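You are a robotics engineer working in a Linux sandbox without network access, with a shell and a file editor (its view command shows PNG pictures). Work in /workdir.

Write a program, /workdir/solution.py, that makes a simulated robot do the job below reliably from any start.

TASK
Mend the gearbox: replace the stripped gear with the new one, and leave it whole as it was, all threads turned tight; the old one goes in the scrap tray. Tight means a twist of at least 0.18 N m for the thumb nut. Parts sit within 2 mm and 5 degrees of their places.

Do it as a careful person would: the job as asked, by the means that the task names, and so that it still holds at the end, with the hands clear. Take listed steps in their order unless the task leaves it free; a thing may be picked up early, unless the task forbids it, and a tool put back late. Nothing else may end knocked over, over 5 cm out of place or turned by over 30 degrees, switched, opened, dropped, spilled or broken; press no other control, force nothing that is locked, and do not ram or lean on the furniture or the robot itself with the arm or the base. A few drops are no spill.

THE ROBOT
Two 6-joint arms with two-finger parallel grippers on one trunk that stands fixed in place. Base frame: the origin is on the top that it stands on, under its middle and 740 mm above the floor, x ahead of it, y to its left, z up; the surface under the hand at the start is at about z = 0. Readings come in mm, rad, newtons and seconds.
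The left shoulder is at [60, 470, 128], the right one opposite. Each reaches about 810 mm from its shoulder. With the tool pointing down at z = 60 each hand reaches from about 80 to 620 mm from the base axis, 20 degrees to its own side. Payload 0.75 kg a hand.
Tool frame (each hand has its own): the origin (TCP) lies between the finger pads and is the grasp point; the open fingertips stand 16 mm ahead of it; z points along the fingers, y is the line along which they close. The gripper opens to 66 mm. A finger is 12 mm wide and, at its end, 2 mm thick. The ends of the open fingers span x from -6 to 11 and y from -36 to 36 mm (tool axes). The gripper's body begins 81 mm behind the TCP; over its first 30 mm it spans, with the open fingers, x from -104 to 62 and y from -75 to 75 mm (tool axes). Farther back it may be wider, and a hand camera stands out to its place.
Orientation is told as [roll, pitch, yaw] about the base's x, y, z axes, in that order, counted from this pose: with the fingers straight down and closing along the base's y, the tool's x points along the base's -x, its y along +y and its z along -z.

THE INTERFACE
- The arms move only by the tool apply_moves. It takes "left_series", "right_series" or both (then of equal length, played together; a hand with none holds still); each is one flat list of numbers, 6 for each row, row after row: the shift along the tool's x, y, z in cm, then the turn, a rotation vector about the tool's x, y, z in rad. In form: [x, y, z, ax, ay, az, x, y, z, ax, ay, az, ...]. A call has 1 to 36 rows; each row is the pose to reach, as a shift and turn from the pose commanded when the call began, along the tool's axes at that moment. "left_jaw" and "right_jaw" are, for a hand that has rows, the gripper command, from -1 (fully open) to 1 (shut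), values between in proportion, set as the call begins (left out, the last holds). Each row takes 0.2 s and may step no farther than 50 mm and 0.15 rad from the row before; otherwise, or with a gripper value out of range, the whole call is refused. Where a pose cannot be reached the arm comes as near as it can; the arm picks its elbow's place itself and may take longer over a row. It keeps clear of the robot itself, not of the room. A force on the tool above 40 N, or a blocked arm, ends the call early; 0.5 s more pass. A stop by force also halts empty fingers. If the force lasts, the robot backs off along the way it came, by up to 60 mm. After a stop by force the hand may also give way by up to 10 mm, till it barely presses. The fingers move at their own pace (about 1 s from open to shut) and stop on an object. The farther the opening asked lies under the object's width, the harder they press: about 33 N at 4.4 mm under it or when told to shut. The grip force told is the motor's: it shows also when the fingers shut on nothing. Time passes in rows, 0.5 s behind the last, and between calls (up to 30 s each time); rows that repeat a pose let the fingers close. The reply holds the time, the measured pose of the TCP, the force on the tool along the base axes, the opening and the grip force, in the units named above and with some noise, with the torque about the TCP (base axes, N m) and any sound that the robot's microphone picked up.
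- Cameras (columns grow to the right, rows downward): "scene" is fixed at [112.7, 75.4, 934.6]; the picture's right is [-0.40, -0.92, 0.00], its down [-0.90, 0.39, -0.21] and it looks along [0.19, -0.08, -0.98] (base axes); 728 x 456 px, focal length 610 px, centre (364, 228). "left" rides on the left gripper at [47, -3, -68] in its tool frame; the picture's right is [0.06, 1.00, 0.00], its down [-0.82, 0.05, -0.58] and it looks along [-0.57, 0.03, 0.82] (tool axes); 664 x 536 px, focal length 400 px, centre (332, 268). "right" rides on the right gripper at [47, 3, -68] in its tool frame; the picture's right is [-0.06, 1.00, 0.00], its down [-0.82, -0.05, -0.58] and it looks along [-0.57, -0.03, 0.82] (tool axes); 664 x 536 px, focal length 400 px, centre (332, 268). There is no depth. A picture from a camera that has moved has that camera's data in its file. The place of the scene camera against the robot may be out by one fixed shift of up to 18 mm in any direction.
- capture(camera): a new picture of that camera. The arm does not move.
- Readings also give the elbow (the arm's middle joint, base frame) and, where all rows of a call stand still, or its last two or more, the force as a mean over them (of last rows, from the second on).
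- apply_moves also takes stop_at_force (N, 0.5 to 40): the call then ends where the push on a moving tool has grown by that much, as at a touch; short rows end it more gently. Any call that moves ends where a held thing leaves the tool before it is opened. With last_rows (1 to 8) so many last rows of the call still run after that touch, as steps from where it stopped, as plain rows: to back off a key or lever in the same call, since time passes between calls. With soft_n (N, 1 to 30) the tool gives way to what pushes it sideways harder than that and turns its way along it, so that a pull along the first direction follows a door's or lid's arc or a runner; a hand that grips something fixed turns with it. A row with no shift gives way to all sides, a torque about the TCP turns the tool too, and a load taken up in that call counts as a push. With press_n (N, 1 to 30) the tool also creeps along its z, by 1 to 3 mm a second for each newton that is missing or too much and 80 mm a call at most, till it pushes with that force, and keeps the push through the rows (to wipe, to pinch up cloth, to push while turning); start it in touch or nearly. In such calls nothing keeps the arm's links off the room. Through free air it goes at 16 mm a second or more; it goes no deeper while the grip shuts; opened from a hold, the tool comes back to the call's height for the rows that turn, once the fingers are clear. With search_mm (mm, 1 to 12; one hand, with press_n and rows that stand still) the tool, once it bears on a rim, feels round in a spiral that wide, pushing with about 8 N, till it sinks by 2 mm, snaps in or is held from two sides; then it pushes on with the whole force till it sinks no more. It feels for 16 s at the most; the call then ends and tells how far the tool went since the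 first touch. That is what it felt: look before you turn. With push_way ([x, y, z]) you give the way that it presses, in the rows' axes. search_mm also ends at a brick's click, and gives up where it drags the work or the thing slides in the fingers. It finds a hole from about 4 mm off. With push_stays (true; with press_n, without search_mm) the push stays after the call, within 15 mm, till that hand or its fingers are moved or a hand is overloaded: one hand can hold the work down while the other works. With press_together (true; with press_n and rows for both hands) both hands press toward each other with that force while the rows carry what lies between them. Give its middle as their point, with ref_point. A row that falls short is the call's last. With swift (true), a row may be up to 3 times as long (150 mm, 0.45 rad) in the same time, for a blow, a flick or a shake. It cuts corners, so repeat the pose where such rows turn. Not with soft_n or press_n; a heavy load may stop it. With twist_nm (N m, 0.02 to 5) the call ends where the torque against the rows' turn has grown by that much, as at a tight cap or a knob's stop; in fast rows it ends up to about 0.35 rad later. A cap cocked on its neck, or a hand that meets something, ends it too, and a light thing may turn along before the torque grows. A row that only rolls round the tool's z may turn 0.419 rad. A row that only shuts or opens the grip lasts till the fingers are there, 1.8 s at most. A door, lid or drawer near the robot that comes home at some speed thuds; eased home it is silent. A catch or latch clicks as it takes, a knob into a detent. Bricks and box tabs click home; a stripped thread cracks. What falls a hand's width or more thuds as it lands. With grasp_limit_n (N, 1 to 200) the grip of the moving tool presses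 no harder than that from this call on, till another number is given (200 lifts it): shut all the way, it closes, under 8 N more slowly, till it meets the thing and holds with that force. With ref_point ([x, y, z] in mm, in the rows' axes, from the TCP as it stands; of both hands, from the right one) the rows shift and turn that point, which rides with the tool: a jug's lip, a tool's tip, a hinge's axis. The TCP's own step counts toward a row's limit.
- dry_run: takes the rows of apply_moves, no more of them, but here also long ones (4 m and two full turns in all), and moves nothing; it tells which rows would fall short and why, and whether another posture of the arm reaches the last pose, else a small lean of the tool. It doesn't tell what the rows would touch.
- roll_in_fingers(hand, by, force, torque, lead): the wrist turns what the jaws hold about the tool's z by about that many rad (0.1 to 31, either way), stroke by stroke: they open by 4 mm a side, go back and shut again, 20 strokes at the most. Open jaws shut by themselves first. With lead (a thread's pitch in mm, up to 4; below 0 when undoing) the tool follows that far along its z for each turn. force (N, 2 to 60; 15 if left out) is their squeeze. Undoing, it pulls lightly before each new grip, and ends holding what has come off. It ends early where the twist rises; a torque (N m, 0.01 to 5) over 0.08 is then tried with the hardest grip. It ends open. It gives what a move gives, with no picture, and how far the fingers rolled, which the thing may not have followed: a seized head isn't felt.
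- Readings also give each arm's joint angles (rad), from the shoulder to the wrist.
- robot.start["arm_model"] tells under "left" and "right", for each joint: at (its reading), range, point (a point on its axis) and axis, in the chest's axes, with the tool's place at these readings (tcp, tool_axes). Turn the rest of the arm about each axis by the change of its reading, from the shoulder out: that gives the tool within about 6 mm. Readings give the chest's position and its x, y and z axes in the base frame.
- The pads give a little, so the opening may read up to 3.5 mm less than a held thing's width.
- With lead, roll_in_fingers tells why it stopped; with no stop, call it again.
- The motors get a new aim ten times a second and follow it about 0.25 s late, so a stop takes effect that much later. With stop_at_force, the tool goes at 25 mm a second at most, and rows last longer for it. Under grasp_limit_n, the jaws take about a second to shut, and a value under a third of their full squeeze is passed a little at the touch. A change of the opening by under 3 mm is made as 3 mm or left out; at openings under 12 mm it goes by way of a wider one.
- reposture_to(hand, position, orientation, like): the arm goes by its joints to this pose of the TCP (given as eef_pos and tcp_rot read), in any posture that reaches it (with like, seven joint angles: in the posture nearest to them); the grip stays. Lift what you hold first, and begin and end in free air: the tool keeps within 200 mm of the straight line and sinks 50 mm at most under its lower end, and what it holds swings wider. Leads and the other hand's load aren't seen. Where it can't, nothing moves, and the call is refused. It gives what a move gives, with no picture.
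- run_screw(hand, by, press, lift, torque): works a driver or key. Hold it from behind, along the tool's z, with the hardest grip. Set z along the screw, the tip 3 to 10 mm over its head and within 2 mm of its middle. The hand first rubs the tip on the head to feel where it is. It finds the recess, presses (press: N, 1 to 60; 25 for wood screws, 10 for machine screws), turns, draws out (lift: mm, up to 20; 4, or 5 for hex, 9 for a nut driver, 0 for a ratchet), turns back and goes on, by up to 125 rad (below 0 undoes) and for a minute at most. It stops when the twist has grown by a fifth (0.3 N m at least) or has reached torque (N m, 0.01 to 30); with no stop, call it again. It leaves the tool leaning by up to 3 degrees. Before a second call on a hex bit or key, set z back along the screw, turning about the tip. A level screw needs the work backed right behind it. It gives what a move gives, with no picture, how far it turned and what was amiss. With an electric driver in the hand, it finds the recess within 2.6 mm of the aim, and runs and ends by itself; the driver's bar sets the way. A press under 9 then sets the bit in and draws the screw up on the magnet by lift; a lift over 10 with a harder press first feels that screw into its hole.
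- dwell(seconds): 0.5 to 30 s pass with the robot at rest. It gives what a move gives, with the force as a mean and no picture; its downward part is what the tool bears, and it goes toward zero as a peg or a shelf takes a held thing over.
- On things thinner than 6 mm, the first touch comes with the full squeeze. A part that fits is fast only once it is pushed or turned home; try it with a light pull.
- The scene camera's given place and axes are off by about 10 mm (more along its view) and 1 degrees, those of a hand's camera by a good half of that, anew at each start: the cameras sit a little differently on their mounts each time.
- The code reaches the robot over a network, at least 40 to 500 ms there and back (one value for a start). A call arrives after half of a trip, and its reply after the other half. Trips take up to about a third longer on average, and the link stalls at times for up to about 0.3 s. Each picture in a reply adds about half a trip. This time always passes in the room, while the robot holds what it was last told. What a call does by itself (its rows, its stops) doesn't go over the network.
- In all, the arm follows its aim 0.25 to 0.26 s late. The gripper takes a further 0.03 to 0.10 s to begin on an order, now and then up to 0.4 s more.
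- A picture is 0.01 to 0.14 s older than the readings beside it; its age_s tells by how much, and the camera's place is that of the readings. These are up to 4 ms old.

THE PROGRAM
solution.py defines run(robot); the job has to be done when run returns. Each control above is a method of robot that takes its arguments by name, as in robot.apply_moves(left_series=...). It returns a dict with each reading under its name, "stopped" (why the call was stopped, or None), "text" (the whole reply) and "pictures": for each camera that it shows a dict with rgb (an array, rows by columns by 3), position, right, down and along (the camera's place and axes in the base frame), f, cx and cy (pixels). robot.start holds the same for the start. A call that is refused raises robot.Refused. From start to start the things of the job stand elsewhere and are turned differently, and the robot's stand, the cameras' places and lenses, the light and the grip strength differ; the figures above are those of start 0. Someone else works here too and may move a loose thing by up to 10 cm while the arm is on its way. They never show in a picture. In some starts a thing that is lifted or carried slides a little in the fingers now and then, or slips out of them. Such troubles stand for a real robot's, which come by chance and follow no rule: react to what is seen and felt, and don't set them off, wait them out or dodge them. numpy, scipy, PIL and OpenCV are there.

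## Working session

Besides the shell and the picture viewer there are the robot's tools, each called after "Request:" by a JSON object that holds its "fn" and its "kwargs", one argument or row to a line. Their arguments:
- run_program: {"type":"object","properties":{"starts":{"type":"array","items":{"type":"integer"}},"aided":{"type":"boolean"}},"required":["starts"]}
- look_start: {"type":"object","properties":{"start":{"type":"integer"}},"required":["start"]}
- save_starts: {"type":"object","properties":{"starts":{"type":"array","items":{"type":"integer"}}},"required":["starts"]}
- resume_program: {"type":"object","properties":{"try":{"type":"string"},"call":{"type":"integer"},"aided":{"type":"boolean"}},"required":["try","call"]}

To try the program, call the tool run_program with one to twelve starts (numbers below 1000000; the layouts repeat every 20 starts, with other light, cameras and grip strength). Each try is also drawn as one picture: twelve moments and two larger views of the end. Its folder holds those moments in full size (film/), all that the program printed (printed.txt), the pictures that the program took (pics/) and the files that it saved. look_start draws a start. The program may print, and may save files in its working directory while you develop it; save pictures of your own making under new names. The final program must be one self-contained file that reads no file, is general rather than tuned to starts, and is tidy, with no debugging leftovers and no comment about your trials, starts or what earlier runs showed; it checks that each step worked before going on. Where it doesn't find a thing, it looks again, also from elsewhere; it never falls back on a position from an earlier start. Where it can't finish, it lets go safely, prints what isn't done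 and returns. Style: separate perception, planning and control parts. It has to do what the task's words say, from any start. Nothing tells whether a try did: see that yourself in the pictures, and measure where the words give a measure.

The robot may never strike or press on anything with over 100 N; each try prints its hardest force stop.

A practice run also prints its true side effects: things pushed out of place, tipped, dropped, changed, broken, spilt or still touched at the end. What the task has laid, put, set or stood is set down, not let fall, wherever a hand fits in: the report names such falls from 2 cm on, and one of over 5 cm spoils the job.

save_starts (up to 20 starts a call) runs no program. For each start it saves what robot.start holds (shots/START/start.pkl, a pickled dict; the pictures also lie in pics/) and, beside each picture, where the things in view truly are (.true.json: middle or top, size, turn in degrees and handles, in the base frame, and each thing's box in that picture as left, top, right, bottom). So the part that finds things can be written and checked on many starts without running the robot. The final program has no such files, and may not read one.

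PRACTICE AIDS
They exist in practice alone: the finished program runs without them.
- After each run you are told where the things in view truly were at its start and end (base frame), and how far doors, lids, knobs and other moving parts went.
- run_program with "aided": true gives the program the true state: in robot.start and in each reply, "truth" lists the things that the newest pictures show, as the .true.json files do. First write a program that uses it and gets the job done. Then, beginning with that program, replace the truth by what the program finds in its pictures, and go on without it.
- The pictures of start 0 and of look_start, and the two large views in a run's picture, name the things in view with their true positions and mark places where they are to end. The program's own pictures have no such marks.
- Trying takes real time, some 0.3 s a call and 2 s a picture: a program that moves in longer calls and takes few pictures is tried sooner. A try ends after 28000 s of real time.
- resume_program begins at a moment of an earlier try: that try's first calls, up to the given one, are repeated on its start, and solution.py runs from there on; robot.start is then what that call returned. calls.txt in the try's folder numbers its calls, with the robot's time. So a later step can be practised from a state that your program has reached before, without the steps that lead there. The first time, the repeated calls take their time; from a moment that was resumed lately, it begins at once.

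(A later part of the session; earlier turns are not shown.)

```bash
cd /workdir; cat src/40_bench.py src/50_control.py
```

```text
# =====================================================================
# Perception: what is known of the bench
# =====================================================================

class Bench:
    """Where the gearbox and the parts are, kept up to date from the hand cameras' pictures."""
    MIDDLE = flat_pose(320, 0, 0, -np.pi / 2)
    XS, YS = np.arange(70, 560, 3.0), np.arange(-480, 480, 3.0)

    def __init__(self, start):
        chains = {side: Chain(start["arm_model"][side], np.array(start["chest position"])) for side in SIDES}
        mounts = {side: inverse(read_pose(start, side)) @ Picture(start["pictures"][side]).camera for side in SIDES}
        self.calibration = Calibration(chains, mounts)
        self.calibration.put_gearbox(self.MIDDLE)
        self.nuts = [Part(side + " nut", NUT, "brass", flat_pose(x, 0, 93), True) for side, x in zip(SIDES, STUDS)]
        self.bar = Part("bar", BAR, "grey", flat_pose(0, 0, POST_TOP), True)
        self.red = Part("red gear", HUB_GEAR, "red", flat_pose(PINS[2], 0, 63), True)
        self.blue = Part("blue gear", PINION_GEAR, "blue", flat_pose(PINS[1], 0, 55), True)
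        self.old = Part("stripped gear", WORN_GEAR, "brass", flat_pose(PINS[0], 0, 47), True)
        self.new = Part("new gear", PINION_GEAR, "white", self.old.seat, place=self.MIDDLE, lost=True)
        self.tray = Part("scrap tray", TRAY, "red", place=self.MIDDLE, lost=True)
        self.parts = [*self.nuts, self.bar, self.red, self.blue, self.old, self.new, self.tray]
        self.levels = np.full((len(self.XS), len(self.YS)), np.nan)

    @property
    def gearbox(self):
        return self.calibration.gearbox()

    def pose_of(self, part):
        return self.gearbox @ part.seat if part.seated else part.place

    def aim_picture(self, picture):
        """Give a picture the camera's pose as it is now believed to be."""
        picture.camera = self.calibration.camera(picture.side, picture.joints)
        return picture

    def tool_in(self, picture):
        return self.calibration.tool(picture.side, picture.joints)

    def see_fingers(self, picture, opening):
        """Learn how the camera sits on the hand from the fingers' outline."""
        def predict(state):
            return inverse(self.calibration.mount(picture.side, state))
        expected, doubt = self.calibration.expect(predict)
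        fit = fit_shapes(picture, finger_shapes(opening), expected, doubt)
        if fit.share > 0.8:
            self.calibration.learn(predict, doubt, fit)
        return fit.share > 0.8

    def gearbox_shapes(self, picture, without=None):
        shapes = list(HOUSING)
        for part in self.parts:
            if part.seated and part is not without:
                shapes.append(Placed(part.kind.shapes, part.seat, shown=part.kind is BAR))
                if part.kind is NUT:
                    shapes.append(Rod(part.seat[0, 3], 0, 13.5, part.seat[2, 3], part.seat[2, 3] + 21, shown=()))
            elif part.grip is not None and part is not without:
                shapes.append(Placed(part.kind.shapes, inverse(self.gearbox) @ self.tool_in(picture) @ part.grip, False))
            elif part.place is not None and part is not without and not part.lost and self.over_gearbox(part.place, 20):
                shapes.append(Placed(part.kind.shapes, inverse(self.gearbox) @ part.place, False))
        return shapes

    def gearbox_colours(self):
        colours = list(HOUSING_COLOURS)
        for part in self.parts:
            if part.seated:
                name, height, points = part.face
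                colours.append((name, height + part.seat[2, 3], points + part.seat[:2, 3]))
        return colours

    def gearbox_in_view(self, picture):
        """Whether enough of the gearbox's outline is in a picture to tell where it is."""
        points, _ = visible_edges(picture, self.gearbox_shapes(picture), inverse(picture.camera) @ self.gearbox)
        return len(points) > 55

    def see_gearbox(self, picture, reach=130, swing=0.8):
        """Fit the gearbox where it is expected, else search for it; learn from the fit."""
        calibration, shapes = self.calibration, self.gearbox_shapes(picture)

        def predict(state):
            return inverse(calibration.camera(picture.side, picture.joints, state)) @ calibration.gearbox(state)

        def sound(fit, count=40):
            return fit.share > 0.7 and fit.count > count and fit.cost < 30

        expected, belief = calibration.expect(predict)
        doubt, fit = belief, None
        if belief[0, 0] + belief[1, 1] < 9 ** 2:
            fit = fit_shapes(picture, shapes, expected, doubt)
        if fit is None or not sound(fit, 20):
            doubt = spread(5, 5, *np.minimum(np.sqrt(np.diag(belief)[2:5]), (8, 0.04, 0.04)), 0.05)
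            guesses = search_colours(picture, self.gearbox_colours(), self.gearbox, reach,
                                     np.arange(-swing, swing, 0.07), cell=4.0, count=2)
            starts = [inverse(picture.camera) @ guess for guess, score in guesses if score > 0.3]
            fit = max((fit_shapes(picture, shapes, start, doubt) for start in starts + [expected]),
                      key=lambda fit: sound(fit) * fit.merit * min(fit.count, 150))
            if not sound(fit):
                return False
            gone = change_between(expected, fit.seen)
            if gone @ np.linalg.solve(belief + fit.doubt, gone) > 25:
                calibration.gearbox_moved(3 + np.linalg.norm(gone[:2]) + 100 * abs(gone[5]))
        calibration.learn(predict, doubt, fit)
        self.aim_picture(picture)
        return True

    def fit_part(self, picture, part, expected, sigmas):
        """The part's pose in the base frame, if the picture shows it near the expected one."""
        others = [Placed(self.gearbox_shapes(picture, part), inverse(expected) @ self.gearbox, shown=False)]
        fit = fit_thing(picture, part.kind, inverse(picture.camera) @ expected, spread(*sigmas), others)
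        where = picture.camera @ fit.seen
        name, height, points = part.face
        points = lifted(points, height + 0.5)
        points = points[~others[0].hides(carry(inverse(expected), picture.camera[:3, 3]), points)]
        match = picture.colour_at(name, carry(where, points), np.nan)
        coloured = np.isfinite(match).sum() > 2 and np.nanmean(match) > 0.35
        return where if coloured and fit.share > part.kind.share and fit.count > 25 and fit.cost < 30 else None

    def see_lying(self, picture, part, sigma):
        """Measure a loose part anew, about sigma from where it was last seen."""
        lean = min(0.01 + sigma / 100, part.kind.lean) + 0.3 * tilt_of(part.place)
        where = self.fit_part(picture, part, part.place, (sigma, sigma, sigma, lean, lean, sigma / 100))
        if where is not None:
            part.place = where
        return where is not None

    def see_held(self, picture, part):
        """Measure how a part sits in the fingers; it may have slid or swung between them."""
        tool = self.tool_in(picture)
        for wide in (1, 4):
            sigmas = wide * np.array([1.2, 1.2, 1.0, 0.015, 0.025, 0.015])
            where = self.fit_part(picture, part, tool @ part.grip, sigmas)
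            if where is not None:
                part.grip = inverse(tool) @ where
                return True
        return False

    def find_lying(self, pictures, part, reach):
        """Search pictures for a part that lies on the board or the table, within reach of its last place."""
        turns = (0.0,) if part.kind.teeth else np.arange(-np.pi / 2, np.pi / 2, 0.06)
        near = flat_pose(*part.place[:2, 3], BOARD_TOP, yaw_of(part.place))
        cell, lean = min(3.0, part.kind.size[1] / 6), part.kind.lean
        twins = [other.place[:2, 3] for other in self.parts if other is not part and other.colour == part.colour
                 and other.place is not None and not other.lost]
        found = [(score - np.linalg.norm(guess[:3, 3] - picture.camera[:3, 3]) / 2000, guess, picture)
                 for picture in map(self.aim_picture, pictures)
                 for guess, score in search_colours(picture, part.colours("green or wood"), near, reach, turns, cell)
                 if score > 0.55 and guess[0, 3] < self.XS[-1] and not self.over_gearbox(guess)
                 and all(np.linalg.norm(twin - guess[:2, 3]) > 25 for twin in twins)]
        for _, guess, picture in sorted(found, key=lambda entry: -entry[0]):
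            where = self.fit_part(picture, part, guess, (4, 4, 5, lean, lean, 0.05))
            if where is not None:
                part.place, part.lost = where, False
                return True
        return False

    def see_seated(self, picture, part):
        """Whether the part is in its place in the gearbox; a nut may stand anywhere along its thread."""
        seat, play = self.gearbox @ part.seat, THREAD_LENGTH / 2 * (part.kind is NUT)
        where = self.fit_part(picture, part, shifted(seat, play * Z), (1, 1, 3, 0.02, 0.02, 0.01))
        return where is not None and self.off_seat(part, shifted(where, -play * Z)) < 2.5 + play

    def over_gearbox(self, where, margin=0.0):
        return bool(np.all(np.abs(carry(inverse(self.gearbox), where[:3, 3])[:2]) < np.array([113, 52]) + margin))

    def off_seat(self, part, where):
        """How far the farthest point of a part's underside is from where it belongs."""
        seat = self.gearbox @ part.seat
        rim = lifted(square(1, 1) * part.kind.size[:2], 0)
        if part.kind.teeth:
            where, rim = turned_like(where, seat), rim / np.sqrt(2)
        return np.linalg.norm(carry(where, rim) - carry(seat, rim), axis=1).max()

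    def block(self, spot):
        """Note that the ground about a spot is not bare after all."""
        self.levels[np.linalg.norm(level_grid(self.XS, self.YS, spot[2, 3]) - spot[:3, 3], axis=-1) < 30] = np.nan

    def map_ground(self, pictures):
        """Find where the board, or the table beside it, is bare."""
        def seen_as(name, z):
            grid = level_grid(self.XS, self.YS, z)
            views = [picture.colour_at(name, grid, 0) * (np.linalg.norm(grid - picture.camera[:3, 3], axis=-1) < 600)
                     for picture in map(self.aim_picture, pictures)]
            return cv2.morphologyEx((np.max(views, axis=0) > 0.6).astype(np.uint8), cv2.MORPH_CLOSE, np.ones((2, 2)))
        green, wood = seen_as("green", BOARD_TOP), seen_as("wood", 0.0)
        solid = cv2.findNonZero(cv2.morphologyEx(green, cv2.MORPH_OPEN, np.ones((7, 7))))
        if solid is not None:
            board = cv2.fillConvexPoly(np.zeros_like(green), cv2.boxPoints(cv2.minAreaRect(solid)).astype(np.int32), 1)
            self.levels[(wood > 0) & (cv2.dilate(board, np.ones((5, 5))) == 0)] = 0.0
            self.levels[(green > 0) & (board > 0)] = BOARD_TOP


# =====================================================================
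# Control
# =====================================================================

class Setback(Exception):
    """A step did not work."""


def numbers(values):
    return [round(float(v), 5) for v in np.ravel(values)]


class Slack:
    """Where soft joints come to rest: off their command by sag, and short of it by friction.

    What the sag model leaves over, and the friction, are learnt from each free move.
    """
    SAG = np.array([0, 42, 32, 35, 0, 0]) * 1e-6        # rad for each mm of lever
    FRICTION = np.array([5, 13, 8, 2, 3, 7]) * 1e-3

    def __init__(self):
        self.offset, self.friction = np.zeros(6), self.FRICTION.copy()
        self.doubt = np.array([spread(0.4 * f, 0.3 * f) for f in self.FRICTION])

    def middle(self, rates):
        return self.offset - self.SAG * rates[2]

    def learn(self, lag, way, travel):
        """Take in each joint's lag behind its middle after it was driven this way (0: not driven)."""
        for j, friction in enumerate(self.FRICTION):
            self.doubt[j] += spread(0.2 * friction, 0.12 * friction) * min(0.02 + travel / 150, 1.0)
            sense = np.array([1.0, -way[j]])
            surprise = lag[j] + way[j] * self.friction[j]
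            if way[j] and abs(surprise) < friction + 0.006:
                gain = self.doubt[j] @ sense / (sense @ self.doubt[j] @ sense + 0.001 ** 2)
                self.offset[j] += gain[0] * surprise
                self.friction[j] = np.clip(self.friction[j] + gain[1] * surprise, 0.3 * friction, 2.5 * friction)
                self.doubt[j] -= np.outer(gain, sense @ self.doubt[j])


class Arm:
    """One arm, steered by where its tool truly is, with commands that allow for the joints' slack."""
    WEIGHTS = np.array([1, 1, 0.6, 45, 45, 60])         # what a miss in each direction counts, in mm
    LEVERS = np.array([420, 420, 380, 200, 200, 60])    # how far each joint moves the tool, roughly
    FULL_OPENING = 66.0

    def __init__(self, robot, side, calibration):
        self.robot, self.side, self.calibration = robot, side, calibration
        self.chain, self.slack = calibration.chains[side], Slack()
        self.joints = self.chain.at.copy()
        self.load = None        # the opening to be read while something is held
        self._read(robot.start)
        self._lose_step()

    @property
    def tool(self):
        return self.calibration.tool(self.side, self.joints)

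    @property
    def opening(self):
        return self.reply[self.side + "_gripper_width"]

    @property
    def twist(self):
        """The torque that resists a forward roll of the tool."""
        return -float(self.tool[:3, 2] @ self.reply[self.side + "_ft_torque"])

    @property
    def roll_angle(self):
        return self.joints[5] * self.chain.roll_way

    def holds(self, width):
        return abs(self.opening - width) < 4

    def _read(self, reply):
        before, self.reply = self.joints, reply
        seed = np.array(reply[self.side + "_joint angles"])[self.chain.used]
        self.joints = self.chain.solve(read_pose(reply, self.side), seed)
        self.calibration.arm_moved(self.side, np.abs(self.joints - before) @ self.LEVERS)

    def _command_for(self, goal, way):
        return goal + way * self.slack.friction - self.slack.middle(self.chain.forward(goal)[1])

    def _aim_for(self, goal, way=0):
        return self.chain.forward(self._command_for(goal, way))[0]

    def _lose_step(self):
        """The aim is no longer known exactly; go on from a guess."""
        self.aim, self.in_step = self.chain.forward(self.joints)[0], False

    def regain_step(self):
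        """In free air, give the aim anew in absolute terms."""
        aim, like = self._aim_for(self.joints), np.zeros(7)
        like[self.chain.used] = self.joints
        values = numbers(pose_numbers(aim))
        self._read(self.robot.reposture_to(hand=self.side, position=values[:3], orientation=values[3:],
                                           like=numbers(like)))
        self.aim, self.in_step = aim, True

    def _send(self, rows, opening=None, **options):
        """Play rows (mm and rad) from the present aim; tell whether they all ran."""
        order = {self.side + "_series": numbers(np.array(rows) / (10, 10, 10, 1, 1, 1)), **options}
        if opening is not None:
            order[self.side + "_jaw"] = float(np.clip(1 - 2 * opening / self.FULL_OPENING, -1, 1))
        self._read(self.robot.apply_moves(**order))
        self.aim = self.aim @ change(rows[-1])
        stopped = self.reply["stopped"]
        if stopped or "out of reach" in self.reply["text"]:
            self._lose_step()
        if self.load and not self.holds(self.load):
            raise Setback("the part slipped out of the fingers")
        if stopped and "twist_nm" not in options:
            raise Setback(f"the {self.side} arm was stopped: {stopped}")
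        return not stopped

    def _play(self, aims, **options):
        path = []
        for before, aim in zip([self.aim] + aims, aims):
            step = change_between(before, aim)
            count = int(max(np.linalg.norm(step[:3]) / 48, np.linalg.norm(step[3:]) / 0.145)) + 1
            path += [before @ change(step * k / count) for k in range(1, count + 1)]
        return all(self._send([change_between(self.aim, aim) for aim in path[first:first + 36]], **options)
                   for first in range(0, len(path), 36))

    def _line(self, goal, pace):
        """Readings along a straight line to the goal's readings, easing in and out."""
        start, end = self.chain.forward(self.joints)[0], self.chain.forward(goal)[0]
        length = np.linalg.norm(end[:3, 3] - start[:3, 3])
        swing = max(np.abs(goal - self.joints).max(), np.linalg.norm(change_between(start, end)[3:]))
        count = int(np.ceil(1.4 * max(length / pace, swing / 0.125) + 1e-6))
        path = []
        for time in np.arange(1, count + 1) / count:
            share = 0.2 * time + 0.8 * time * time * (3 - 2 * time)
            seed = self.joints + share * (goal - self.joints)
            place = start[:3, 3] + share * (end[:3, 3] - start[:3, 3])
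            path.append(self.chain.solve(pose(place, self.chain.forward(seed)[0][:3, :3]), seed))
        return path

    def _follow(self, path, free=True, rest=1, **options):
        """Drive the joints along a path of readings. In free air, learn from where they end."""
        start, anchor, way, aims = self.joints, self.joints.copy(), np.zeros(6), []
        for joints in path:
            driven = np.abs(joints - anchor) * self.LEVERS > 0.25
            way[driven], anchor[driven] = np.sign(joints - anchor)[driven], joints[driven]
            aims.append(self._aim_for(np.where(way, joints, anchor), way))
        if self._play(aims + aims[-1:] * rest, **options) and free and self.in_step:
            lag = self.joints - np.where(way, path[-1], anchor) - way * self.slack.friction
            pushed = np.where(way, way, -np.sign(lag) * (np.abs(lag) > self.slack.friction))
            self.slack.learn(lag, pushed, np.abs(self.joints - start) @ self.LEVERS)

    def move(self, target, pace=35.0, **options):
        """Take the tool along a straight line to a true pose, at most pace mm in a row."""
        self._follow(self._line(self.calibration.joints(self.side, target), pace), **options)

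    def nudge(self, target, **options):
        """Make a small correction, with the wrist alone where that does about as well."""
        rates = self.chain.forward(self.joints)[1] * self.WEIGHTS[:, None]
        wanted = rates @ (self.calibration.joints(self.side, target, self.joints) - self.joints)
        choices = []
        for large in product((False, True), repeat=3):
            used, step = np.array([*large, True, True, True]), np.zeros(6)
            step[used] = np.linalg.lstsq(rates[:, used], wanted, rcond=None)[0]
            choices.append((np.sum((rates @ step - wanted) ** 2) + 0.3 * sum(large), step))
        step = min(choices, key=lambda choice: choice[0])[1]
        self._follow([self.joints + step] * 2, **options)

    def miss(self, target):
        """By how much the tool is off a true pose, turns counted as mm."""
        step = adjoint(pose(axes=target[:3, :3])) @ change_between(target, self.tool)
        return np.linalg.norm(step * self.WEIGHTS)

    def settle(self, target, within=0.7, tries=6):
        """In free air, close in on a true pose."""
        for _ in range(tries):
            if self.miss(target) < within:
                break
            self.nudge(target)

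    def relax(self, **options):
        """Stop pushing: aim for where the tool is."""
        self._play([self._aim_for(self.joints)], **options)

    def wait(self, rows=5, **options):
        self._send([np.zeros(6)] * rows, **options)

    def grasp(self, width):
        self.relax()
        self.wait(4, opening=0)
        if not self.holds(width):
            raise Setback(f"the fingers closed to {self.opening:.1f} mm, not to {width:.1f} mm")
        self.load = width

    def release(self, opening):
        self.load = None
        if self.in_step:
            self.relax()
        self.wait(3, opening=opening)
        if not self.in_step:
            self.regain_step()

    def roll(self, angle, advance=0.0, pace=0.4, **options):
        """Turn the hand about its own axis and advance it along that axis; tell whether it turned all the way."""
        count = int(np.ceil(abs(angle) / pace))
        rows = [np.r_[0, 0, advance, 0, 0, angle] * k / count for k in range(1, count + 1)]
        return self._send([np.r_[row[:5], wrapped(row[5])] for row in rows], **options)

    def look(self):
        picture = Picture(self.robot.capture(camera=self.side)["pictures"][self.side], self.side, self.joints)
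        picture.camera = self.calibration.camera(self.side, self.joints)
        picture.cover_fingers(self.calibration.mount(self.side), self.opening)
        return picture
```

```bash
cd /workdir; cat src/60_plan.py
```

```text
# =====================================================================
# Planning
# =====================================================================

CLEAR_HEIGHT = 122.0            # whatever is above this passes over the gearbox
ANY_TURN = np.arange(16) * np.pi / 8


def excess(amount, scale):
    """A cost that grows with the square of an amount, once that is above zero."""
    return (np.maximum(amount, 0) / scale) ** 2


def grip_for(kind, lean):
    """A part's pose in the tool frame when the hand leans this much about its closing line."""
    height = kind.tip_height + 7 * (np.cos(lean) + abs(np.sin(lean)))
    return inverse(pose(height * Z, turn(lean * Y) @ TOOL_DOWN) @ pose((7 - FINGERTIP) * Z))


def holding(part, where, grip, like):
    """The tool's pose that has a part at where. A round part leaves the tool facing as like does."""
    return (turned_like(where, like @ grip) if part.kind.teeth else where) @ inverse(grip)


def hang(tool, part=None, grip=None):
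    """How far the fingertips, or the part held with this grip, reach below the TCP."""
    if grip is None:
        return FINGERTIP
    corners = lifted(square(1, 1) * part.kind.size[:2], 0)
    return max(FINGERTIP, tool[2, 3] - carry(tool @ grip, corners)[:, 2].min())


class Planner:
    """Chooses hands, grasps, viewpoints and spots, by a cost that grows near the limits of reach and room."""
    TOO_HARD = 100.0
    GEARBOX_POINTS = np.vstack([
        lifted(dots(range(-110, 111, 20), (-52, 52)), HOUSING_TOP),
        lifted(dots((-113, 113), range(-40, 41, 20)), HOUSING_TOP),
        [(-39, 65, 50), (-39, 85, 50), (134, 0, 44)], [(x, 0, PIN_TOP) for x in PINS],
        [(x, 0, z) for x in STUDS for z in (65, POST_TOP, STUD_TOP + 2)]])

    def __init__(self, bench):
        self.bench, self.chains = bench, bench.calibration.chains
        self.relay, self.reserved = flat_pose(150, 0), {}

    def strain(self, side, tool):
        chain = self.chains[side]
        stretch = chain.stretch(tool)
        if stretch > 600:
            return np.inf
        joints = chain.posture(tool)
        if np.any(joints < chain.limits[:, 0] + 0.12) or np.any(joints > chain.limits[:, 1] - 0.12):
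            return np.inf
        return excess(stretch - 555, 12) + excess(260 - stretch, 20) + 0.15 * joints[5] ** 2

    def crowding(self, tool, part):
        """How deep the gearbox and the tray come into the room that the hand needs."""
        points = carry(self.bench.gearbox, self.GEARBOX_POINTS)
        if not self.bench.tray.lost:
            points = np.vstack([points, carry(self.bench.tray.place, lifted(square(50, 8), TRAY_RIM))])
        points = carry(inverse(tool), points)
        points[:, 1] = np.abs(points[:, 1])
        gap, wide = part.kind.width / 2 - 2, part.kind.width / 2 + 10
        boxes = [((-110, -99, -250), (68, 81, -73)), ((22, -99, -100), (76, 30, -47)),
                 ((-45, gap, -81), (28, wide + 36, -20)), ((-16, gap, -20), (16, wide + 15, 18))]
        return sum(max(np.minimum(points - low, high - points).min(1).max(), 0) for low, high in boxes)

    def best_tool(self, side, part, where, grip, turns):
        """Of the ways to have a part at where, turned about its own axis, the easiest: its cost and tool pose."""
        if part.kind.teeth:
            grip = turned_like(grip, pose(axes=TOOL_DOWN))
        options = []
        for angle in turns:
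            tool = where @ flat_pose(0, 0, 0, angle) @ inverse(grip)
            above = at_height(tool, CLEAR_HEIGHT + hang(tool, part, grip))
            options.append((max(self.strain(side, tool), self.strain(side, above)) + self.crowding(tool, part), tool))
        return min(options, key=lambda option: option[0])

    def tool_at_spot(self, side, part, grip, spot):
        return self.best_tool(side, part, spot, grip, ANY_TURN if part.kind.teeth else (0,))

    def tool_at_seat(self, side, part, grip):
        return self.best_tool(side, part, self.bench.gearbox @ part.seat, grip, (0, np.pi) if part.kind.teeth else (0,))

    def tool_at_tray(self, side, part, grip):
        return self.tool_at_spot(side, part, grip, flat_pose(*self.bench.tray.place[:2, 3], BOARD_TOP + TRAY_FLOOR))

    def tool_at_part(self, side, part, grip):
        return self.tool_at_seat(side, part, grip) if part.seated else self.tool_at_spot(side, part, grip, part.place)

    def grips(self, part, upright=False):
        """The grips that a part can be held with, each with a cost for its lean."""
        return [(grip_for(part.kind, lean) @ flat_pose(0, 0, 0, flip), (lean / 0.1) ** 2)
                for lean in ((0,) if upright else (0, -0.15, 0.15, -0.3, 0.3))
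                for flip in ((0,) if part.kind.teeth else (0, np.pi))]

    def ease(self, side, part, spot):
        """The cost of the best grasp that this hand has on a part at a spot."""
        return min(cost + self.tool_at_spot(side, part, grip, spot)[0] for grip, cost in self.grips(part))

    def choose_grasp(self, part, tool_at_goal=None):
        """The hand and the grip to fetch a part with; and the hand to pass it on to, if that is needed."""
        def costs(tool_at, ways):
            return np.array([tool_at(side, part, grip)[0] for side, grip, _ in ways])

        def tool_at_relay(side, part, grip):
            return self.tool_at_spot(side, part, grip, self.relay)

        ways = [(side, grip, cost) for side in SIDES for grip, cost in self.grips(part)]
        leaning = np.array([cost for _, _, cost in ways])
        awry = np.where((leaning > 0) & (part.kind is NUT), np.inf, 0)
        fetch = leaning + costs(self.tool_at_part, ways) + (awry if part.seated else 0)
        total, next_side = fetch, None
        if tool_at_goal:
            bring, relay = costs(tool_at_goal, ways) + awry, costs(tool_at_relay, ways)
            first, second = fetch + relay, leaning + relay + bring
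            total = fetch + bring
            if first.min() + second.min() + 8 < total.min():
                total, next_side = first, ways[second.argmin()][0]
        if not total.min() < self.TOO_HARD:
            raise Setback(f"the {part.name} is out of reach")
        return *ways[total.argmin()][:2], next_side

    def spots(self, part, sides, near):
        """Bare, level spots for a part, as poses with costs; those first that suit these hands and lie near."""
        bench = self.bench
        grid = level_grid(bench.XS, bench.YS, 0.0)
        local = np.abs(carry(inverse(bench.gearbox), grid))
        ahead = grid[..., 0] - bench.gearbox[0, 3]
        bare = ((local[..., 0] > 140) | (local[..., 1] > 60)) & ((bench.levels == BOARD_TOP) | (ahead < -60))
        taken = [(other.kind, other.place) for other in bench.parts
                 if other is not part and other.place is not None and not other.lost]
        if len(sides) == 1:
            taken += [(other.kind, spot) for other, spot in self.reserved.items() if other is not part]
        for kind, place in taken:
            offsets = np.abs(carry(inverse(place), grid + place[2, 3] * Z))
            bare &= np.any(offsets[..., :2] > np.maximum(np.add(kind.size[:2], 4), 24), axis=-1)
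        cost = np.linalg.norm(grid[..., :2] - near[:2, 3], axis=-1) / 100 + 1.5 * (bench.levels == 0)
        cost += excess(110 - np.hypot(np.maximum(local[..., 0] - 94, 0), local[..., 1]), 15)
        cost += excess(ahead - 20, 35) + excess(170 - grid[..., 0], 25)
        for side in sides:
            away = np.linalg.norm((grid - self.chains[side].shoulder)[..., :2], axis=-1)
            cost += excess(away - 460, 40) + excess(280 - away, 30)
        around = level_grid(*[np.arange(-126, 127, 3.0)] * 2, 0.0)
        found = []
        for swing in (0.0,) if part.kind.teeth else np.arange(-8, 8) * np.pi / 16:
            yaw = yaw_of(near) + swing
            room = (np.linalg.norm(around, axis=-1) < max(part.kind.size[0] + 8, 32) if part.kind.teeth
                    else np.all(np.abs(around @ turn(yaw * Z))[..., :2] < np.add(part.kind.size[:2], (8, 14)), axis=-1))
            fits = sum(cv2.erode(np.uint8(bare & (bench.levels == level)), np.uint8(room), borderValue=0)
                       for level in (0.0, BOARD_TOP))
            costs = np.where(fits, cost + 0.3 * abs(swing), np.inf)
            for _ in range(8):
                i, j = np.unravel_index(costs.argmin(), costs.shape)
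                if np.isfinite(costs[i, j]):
                    found.append((costs[i, j], flat_pose(bench.XS[i], bench.YS[j], bench.levels[i, j], yaw)))
                costs[max(i - 7, 0):i + 7, max(j - 7, 0):j + 7] = np.inf
        return sorted(found, key=lambda entry: entry[0])[:16]

    def choose_spot(self, side, part, grip, near, next_side=None):
        """Where a hand lays a part down, maybe for the other to take it up: the spot and the tool's pose."""
        best = self.TOO_HARD, None, None
        for cost, spot in self.spots(part, {side, next_side or side}, near):
            if cost < best[0]:
                effort, tool = self.tool_at_spot(side, part, grip, spot)
                cost += effort + (self.ease(next_side, part, spot) if next_side else 0)
                best = min(best, (cost, spot, tool), key=lambda option: option[0])
        if best[1] is None:
            self.reserved = {}
            raise Setback(f"there is no room to lay the {part.name} down")
        return best[1:]

    def reserve_room(self):
        """Set room aside for passing a gear from hand to hand, and for the bar, before small parts take it."""
        bench = self.bench
        options = [(cost + sum(self.ease(side, bench.old, spot) for side in SIDES), spot)
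                   for cost, spot in self.spots(bench.old, SIDES, bench.gearbox)[:6]]
        self.relay = min(options, key=lambda option: option[0], default=(0, self.relay))[1]
        self.reserved = {bench.old: self.relay}
        side, grip, _ = self.choose_grasp(bench.bar)
        self.reserved[bench.bar] = self.choose_spot(side, bench.bar, grip, bench.pose_of(bench.bar))[0]

    def viewpoint(self, side, point, distance, twist=0.0, ray=(-0.34, 0, 0.94)):
        """A tool pose whose camera has the point at this distance along a ray (tool axes), leaning as reach demands."""
        chain, camera = self.chains[side], self.bench.calibration.mount(side)[:3, 3]
        away = unit((point - chain.shoulder) * (1, 1, 0))
        upright = turn((np.arctan2(away[1], away[0]) + twist) * Z) @ TOOL_DOWN
        for lean in np.arange(0, 0.9, 0.05):
            axes = turn(lean * np.cross(away, Z)) @ upright
            tool = pose(point - axes @ (camera + distance * np.array(ray)), axes)
            tool = at_height(tool, max(tool[2, 3], CLEAR_HEIGHT + 35))
            if chain.stretch(tool) < 565:
                break
        return tool

    def nearest_side(self, point):
        return min(SIDES, key=lambda side: np.linalg.norm(point - self.chains[side].shoulder))

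    def rest_pose(self, side):
        return pose(self.chains[side].shoulder * (1, 0.8, 1) + (200, 0, 150), TOOL_DOWN)
```

```bash
cd /workdir; cat src/70_job.py
```

```text
# =====================================================================
# The job
# =====================================================================

class Hands:
    """What the hands can do with one part: look for it, pick it up, lay it down, fit it on."""
    SURVEY = {"right": ((320, -20, 10), (330, -200, 10)), "left": ((320, 60, 10), (300, 270, 10))}
    PECKS = ((0, 0), (0, 0), (0, 0), (1, 0), (-1, 0), (0, 1), (0, -1), (1.3, 1.3), (-1.3, -1.3), (1.3, -1.3), (-1.3, 1.3))

    def __init__(self, robot):
        self.bench = Bench(robot.start)
        self.planner = Planner(self.bench)
        self.arms = {side: Arm(robot, side, self.bench.calibration) for side in SIDES}
        self.seat_known = {side: self.bench.see_fingers(Picture(robot.start["pictures"][side], side), arm.opening)
                           for side, arm in self.arms.items()}
        self.arm = self.arms["left"]
        self.nut_seats = {}     # the height at which each nut was seen while it was still tight

    @property
    def held(self):
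        return next((part for part in self.bench.parts if part.grip is not None), None)

    def use(self, side):
        """Make this arm the working one, after the other has gone out of its way."""
        if self.arm.side != side:
            self.rest()
            self.arm = self.arms[side]
        return self.arm

    def rest(self):
        self.travel(self.planner.rest_pose(self.arm.side))

    def rise(self, pace=20):
        """Go straight up until the hand and its load are clear of the gearbox."""
        tool, part = self.arm.tool, self.held
        height = CLEAR_HEIGHT + hang(tool, part, part and part.grip)
        if tool[2, 3] < height - 6:
            self.arm.move(at_height(tool, height), pace, free=False)
        if not self.arm.in_step:
            self.arm.regain_step()

    def travel(self, target, **options):
        """Go to a pose by a way that is clear of everything on the bench."""
        part = self.held
        height = CLEAR_HEIGHT + hang(target, part, part and part.grip)
        self.rise()
        self.arm.move(at_height(target, max(height, target[2, 3])), 45, rest=2, **options)
        if target[2, 3] < height:
            self.arm.move(target, 25, rest=2)

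    def look_from(self, tool):
        self.travel(tool, opening=None if self.held else Arm.FULL_OPENING)
        picture = self.arm.look()
        if not self.seat_known[picture.side] and not self.held:
            self.seat_known[picture.side] = self.bench.see_fingers(picture.uncovered(), self.arm.opening)
        return self.bench.aim_picture(picture)

    def look_at(self, side, point, distance, twist=0.0):
        self.use(side)
        return self.look_from(self.planner.viewpoint(side, np.asarray(point, float), distance, twist))

    def survey(self):
        """Find the gearbox, calibrate both arms on it, and map the bench."""
        bench, pictures, found = self.bench, [], False
        for side, points in self.SURVEY.items():
            for point in points:
                pictures.append(self.look_at(side, point, 380))
                found |= bench.see_gearbox(pictures[-1]) if found else bench.see_gearbox(pictures[-1], 260, np.pi)
            if not found:
                self.find_gearbox()
                found = True
            end, good = STUDS[SIDES.index(side)], 0
            for share, distance, twist in ((0, 260, 0), (0.5, 200, 1.1), (0.5, 200, -1.1), (0.8, 180, -2.3 * np.sign(end)),
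                                           (0, 220, 0.5), (0, 220, -0.5), (0.5, 240, 1.7), (0.5, 240, -1.7)):
                if good < 4:
                    pictures.append(self.look_at(side, carry(bench.gearbox, (share * end, 0, 70)), distance, twist))
                    good += bench.see_gearbox(pictures[-1])
            if good < 3:
                raise Setback(f"the {side} camera does not make out the gearbox")
        bench.map_ground(pictures)
        for part in (bench.new, bench.tray):
            bench.find_lying(pictures, part, 450)
        self.planner.reserve_room()

    def search_points(self, middle):
        """Points to look at: where a thing was, round about there, and then the whole bench."""
        middle = np.r_[middle[:2], BOARD_TOP]
        near = [(middle, 300, 0.0), (middle, 300, 1.5), (middle, 300, -1.5)]
        near += [(middle + 110 * way, 330, 0.0) for way in (Y, -X, -Y, X)]
        return near + [(np.array([x, y, BOARD_TOP]), 380, 0.0) for y in (350, 180, 30, -30, -180, -350) for x in (220, 380)]

    def find_gearbox(self):
        for point, distance, twist in self.search_points(self.bench.gearbox[:3, 3]):
            side = self.arm.side if self.held else self.planner.nearest_side(point)
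            if self.bench.see_gearbox(self.look_at(side, point, distance, twist), 300, np.pi):
                return
        raise Setback("the gearbox is not to be seen")

    def find(self, part):
        """Look for a lost part until it is seen."""
        for point, distance, twist in self.search_points(part.place[:3, 3]):
            picture = self.look_at(self.planner.nearest_side(point), point, distance, twist)
            if part.seat is not None and self.bench.over_gearbox(pose(point), 60) and self.bench.see_gearbox(picture):
                if self.bench.see_seated(picture, part):
                    part.seated, part.place, part.lost = True, None, False
                    return
            if self.bench.find_lying([picture], part, np.linalg.norm(point[:2] - part.place[:2, 3]) + 200):
                return
        raise Setback(f"the {part.name} is not to be seen")

    def sight_gearbox(self, needed=True):
        """Measure the gearbox, and what is held, from where the hand is."""
        picture, part = self.arm.look(), self.held
        if part and not self.bench.see_held(picture, part) and needed:
            raise Setback(f"the {part.name} cannot be made out in the fingers")
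        before = self.bench.gearbox
        if not self.bench.see_gearbox(picture) and needed and self.bench.gearbox_in_view(picture):
            self.find_gearbox()
            raise Setback("the gearbox was not where it had been")
        if np.abs(change_between(before, self.bench.gearbox) * (1, 1, 1, 100, 100, 100)).max() > 10:
            raise Setback("the gearbox has been moved")
        return picture

    def sight_part(self, part, sigma):
        """Measure a part that is to be picked up; search the picture if it is not where it was."""
        if part.seated:
            self.sight_gearbox()
            return
        picture, before = self.arm.look(), part.place
        if not self.bench.see_lying(picture, part, sigma) and not self.bench.find_lying([picture], part, 140):
            part.lost = True
            raise Setback(f"the {part.name} is not where it was")
        if np.linalg.norm(part.place[:3, 3] - before[:3, 3]) > 5 * sigma:
            raise Setback(f"the {part.name} has been moved")

    def close_in(self, part, grip, tool):
        """Bring the open fingers round a part, looking on the way down."""
        def grasp_pose(height):
            where = self.bench.pose_of(part)
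            return shifted(holding(part, where, grip, tool), height * (where[:3, 2] if height < 50 else Z))

        self.bench.calibration.gearbox_moved(1.0)
        self.travel(grasp_pose(60 if part.seated else 100), opening=part.kind.width + 20)
        self.sight_part(part, 4)
        self.arm.move(grasp_pose(28), 20, rest=2)
        self.sight_part(part, 2.5)
        self.arm.move(grasp_pose(0), 8)
        self.arm.settle(grasp_pose(0))
        if self.arm.miss(grasp_pose(0)) > 3:
            raise Setback(f"the fingers did not get round the {part.name}")

    def pick_up(self, part, side, grip):
        arm = self.use(side)
        self.close_in(part, grip, self.planner.tool_at_part(side, part, grip)[1])
        if part.seated and part.kind is NUT:
            where = self.unscrew(part)
        else:
            arm.grasp(part.kind.width)
            where = self.bench.pose_of(part)
        part.grip = inverse(arm.tool) @ where
        part.grip[1, 3] = 0
        was_seated, part.seated, part.place = part.seated, False, None
        self.rise(5 if was_seated else 15)
        self.bench.calibration.gearbox_moved(1.5 * was_seated)
        if not self.bench.see_held(arm.look(), part):
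            raise Setback(f"the {part.name} cannot be made out in the fingers")

    def let_go(self, part):
        """Open the fingers and note where the part then is."""
        part.place, part.grip = self.arm.tool @ part.grip, None
        self.arm.release(part.kind.width + 16)

    def lower_onto(self, part, where, tool):
        """Lower the held part from just above until it rests at where, let it go and draw back."""
        arm = self.arm
        target = holding(part, where, part.grip, tool)
        for depth in (3, 6, 9, 12, 15):
            arm.move(shifted(target, -depth * Z), 4, free=False)
            height = arm.tool[2, 3] - target[2, 3]
            if height > 1.8 - depth:
                break
        if height > 4.5:
            raise Setback(f"something is in the way under the {part.name}")
        self.let_go(part)
        part.place = levelled(part.place)
        arm.move(shifted(arm.tool, 45 * Z), 15, rest=2)
        if not self.bench.see_lying(arm.look(), part, 2.5):
            part.lost = True
            raise Setback(f"the {part.name} is not where it was laid")

    def lay_aside(self, part, next_side=None):
        spot, tool = self.planner.choose_spot(self.arm.side, part, part.grip, self.arm.tool @ part.grip, next_side)
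        self.travel(shifted(tool, 25 * Z))
        self.bench.see_held(self.arm.look(), part)
        try:
            self.lower_onto(part, spot, tool)
        except Setback:
            self.bench.block(spot)
            raise

    def lay_in_tray(self, part):
        bench, side, tray = self.bench, self.arm.side, self.bench.tray
        sideways = 0.42 if side == "left" else -0.42
        picture = self.look_from(self.planner.viewpoint(side, tray.place[:3, 3], 270, ray=(-0.25, sideways, 0.87)))
        bench.find_lying([picture], tray, 140)
        tool = self.planner.tool_at_tray(side, part, part.grip)[1]
        self.travel(shifted(tool, 45 * Z))
        picture = self.arm.look()
        bench.see_held(picture, part)
        if not bench.see_lying(picture, tray, 3):
            tray.lost = True
            raise Setback("the scrap tray is not where it was")
        floor = flat_pose(*tray.place[:2, 3], BOARD_TOP + TRAY_FLOOR)
        self.arm.move(shifted(holding(part, floor, part.grip, tool), 12 * Z), 12)
        self.lower_onto(part, floor, tool)

    def fit_on(self, part):
        """Thread the held part onto its pin or studs and lower it as far as it goes by itself."""
        bench, arm = self.bench, self.arm
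        entry = STUD_TOP if part.kind in (BAR, NUT) else PIN_TOP
        bottom = part.seat[2, 3] + THREAD_LENGTH * (part.kind is NUT)
        cost, tool = self.planner.tool_at_seat(arm.side, part, part.grip)
        if not cost < self.planner.TOO_HARD:
            raise Setback(f"the {part.name} sits too askew in the fingers")

        def over(height, offset=(0, 0)):
            return holding(part, bench.gearbox @ shifted(at_height(part.seat, height), (*offset, 0)), part.grip, tool)

        def highest():
            ends = np.outer((-1, 1), X) * (STUDS[1] if part.kind is BAR else 0)
            return carry(arm.tool @ part.grip, ends)[:, 2].max()

        bench.calibration.gearbox_moved(1.0)
        for aside in (0, 55, -55):
            self.travel(over(CLEAR_HEIGHT, (0, aside)))
            if bench.gearbox_in_view(self.sight_gearbox()):
                break
        if aside:
            self.travel(over(CLEAR_HEIGHT))
        for offset in self.PECKS:
            arm.move(over(entry + 4, offset), 8)
            arm.settle(over(entry + 4, offset), 1.0)
            self.sight_gearbox()
            arm.settle(over(entry + 4, offset), 0.5)
            arm.move(over(entry - 8, offset), 2, free=False)
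            bench.calibration.gearbox_moved(0.5)
            self.sight_gearbox(needed=False)
            if highest() < entry - 4:
                break
            arm.move(shifted(arm.tool, 6 * Z), 4, free=False)
        else:
            raise Setback(f"the {part.name} does not go on")
        arm.move(over(bottom - 2.5), 4, free=False)
        self.let_go(part)
        part.seated = True
        bench.calibration.gearbox_moved(1.0)
        if part.kind is not NUT:
            self.check_seat(part)
        part.place = None

    def check_seat(self, part):
        """Draw back from a part that has been fitted, and see that it sits."""
        self.arm.move(shifted(self.arm.tool, 40 * Z), 15, rest=2)
        if not self.bench.see_seated(self.sight_gearbox(needed=False), part):
            part.seated, part.lost = False, True
            raise Setback(f"the {part.name} does not sit in its place")

    # Threads. The wrist turns the nut in strokes, and between them the open fingers go back and are centred anew.

    STROKE, TIGHT = 2.9, 0.21

    def regrip(self, nut, angle):
        """Take the nut on its stud with the wrist at this angle; tell how high it stands over its seat."""
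        bench, arm, grip = self.bench, self.arm, grip_for(NUT, 0)
        if abs(angle - arm.roll_angle) > 0.1:
            arm.roll(angle - arm.roll_angle)
        arm.wait(1)
        bench.calibration.gearbox_moved(1.0)
        picture = self.sight_gearbox(needed=False)
        seat = bench.pose_of(nut)
        where = bench.fit_part(picture, nut, shifted(seat, THREAD_LENGTH / 2 * Z), (1.5, 1.5, 3, 0.01, 0.01, 0.01))
        if where is None:
            nut.seated, nut.place, nut.lost = False, seat, True
            raise Setback(f"the {nut.name} cannot be made out on its stud")
        arm.settle(holding(nut, levelled(where), grip, arm.tool))
        arm.grasp(NUT.width)
        return where[2, 3] - self.nut_seats.setdefault(nut, np.clip(where[2, 3], seat[2, 3] - 2, seat[2, 3] + 2))

    def unscrew(self, nut):
        """Turn the nut until it is well off its thread, and tell its pose; the fingers end shut on it."""
        spare = 0
        for _ in range(16):
            spare += self.regrip(nut, self.STROKE) > THREAD_LENGTH - 1.3
            self.arm.roll(-2 * self.STROKE)
            if spare == 2:
                return shifted(self.bench.pose_of(nut), THREAD_LENGTH * Z)
            self.arm.release(NUT.width + 11)
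        raise Setback(f"the {nut.name} does not come loose")

    def screw_down(self, nut):
        """Turn a nut that stands on its stud down to its seat, slowly toward the end, and tighten it."""
        arm, heights = self.arm, []
        for _ in range(16):
            heights.append(self.regrip(nut, -self.STROKE))
            if len(heights) > 3 and heights[-1] > max(heights[-4] - 1.0, 1.0):
                break
            near = heights[-1] < 2 * THREAD_PITCH
            stopped = not arm.roll(2 * self.STROKE, 1.5 * THREAD_PITCH, 0.17 if near else 0.4, twist_nm=0.12)
            arm.release(NUT.width + 11)
            if near and (stopped or heights[-1] < 0) and self.tighten(nut) > self.TIGHT:
                return
        raise Setback(f"the {nut.name} does not turn tight")

    def tighten(self, nut):
        """Turn the seated nut on in small steps; tell the twist that it took, less the wrist's own friction."""
        arm = self.arm

        def twist_after_step():
            arm.roll(0.05)
            return arm.twist

        arm.roll(-self.STROKE - arm.roll_angle)
        friction = np.mean([twist_after_step() for _ in range(7)][1:])
        height = self.regrip(nut, arm.roll_angle)
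        twists, best = [0.0] * 3, 0.0
        while best < self.TIGHT + 0.06 and len(twists) < 33:
            twists.append(twist_after_step() - friction)
            best = max(best, np.mean(twists[-3:]))
        arm.release(NUT.width + 16)
        return best if height < 1.5 * THREAD_PITCH else 0.0


class Job(Hands):
    """The steps in their order. Each is tried again from whatever state a setback has left."""

    def recover(self):
        """Get the working hand into free air, and note what has become of its load."""
        arm, part = self.arm, self.held
        if part and not arm.holds(part.kind.width):
            part.place, part.grip, part.lost = arm.tool @ part.grip, None, True
        if not self.held:
            arm.load = None
            arm.wait(3, opening=max(arm.opening + 12, 36))
        self.rise(8)
        self.bench.calibration.gearbox_moved(3.0)

    def persist(self, step, *arguments, tries=7):
        for attempt in range(tries):
            try:
                if attempt:
                    self.recover()
                return step(*arguments)
            except Setback as setback:
                print(f"Setback: {setback}.")
                last = setback
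        raise last

    def fetch(self, part, tool_at_goal=None):
        """Get a part into the hand that can take it to its goal, by way of a spot that both reach if need be."""
        if part.grip is not None:
            self.lay_aside(part)
        for _ in range(3):
            if part.lost:
                self.find(part)
            side, grip, next_side = self.planner.choose_grasp(part, tool_at_goal)
            self.pick_up(part, side, grip)
            if not next_side:
                return
            self.lay_aside(part, next_side)
        raise Setback(f"the {part.name} cannot be passed on")

    def take_out(self, part):
        if part.lost:
            self.find(part)
        if part.grip is None and (part.seated or part.place[2, 3] > 2 * BOARD_TOP):
            self.fetch(part)
        if part.grip is not None:
            self.lay_aside(part)

    def scrap(self, part):
        if self.bench.tray.lost:
            if part.grip is not None:
                self.lay_aside(part)
            self.find(self.bench.tray)
        self.fetch(part, self.planner.tool_at_tray)
        self.lay_in_tray(part)

    def put_in(self, part):
        if part.lost:
            self.find(part)
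        if not part.seated:
            self.fetch(part, self.planner.tool_at_seat)
            self.fit_on(part)
        elif part.kind is NUT:
            side, grip, _ = self.planner.choose_grasp(part)
            self.use(side)
            self.close_in(part, grip, self.planner.tool_at_part(side, part, grip)[1])
        if part.kind is NUT:
            self.screw_down(part)

    def steps(self):
        bench = self.bench
        yield "look the bench over", self.survey, ()
        for part in (*bench.nuts, bench.bar, bench.red, bench.blue):
            yield f"take the {part.name} off", self.take_out, (part,)
        yield "put the stripped gear in the scrap tray", self.scrap, (bench.old,)
        for part in (bench.new, bench.blue, bench.red, bench.bar, *bench.nuts):
            yield f"fit the {part.name}", self.put_in, (part,)

    def run(self):
        steps = list(self.steps())
        for done, (_, step, arguments) in enumerate(steps):
            try:
                self.persist(step, *arguments)
            except Setback:
                print("Not done: " + "; ".join(name for name, _, _ in steps[done:]) + ".")
                break
        self.rest()


def run(robot):
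    Job(robot).run()
```

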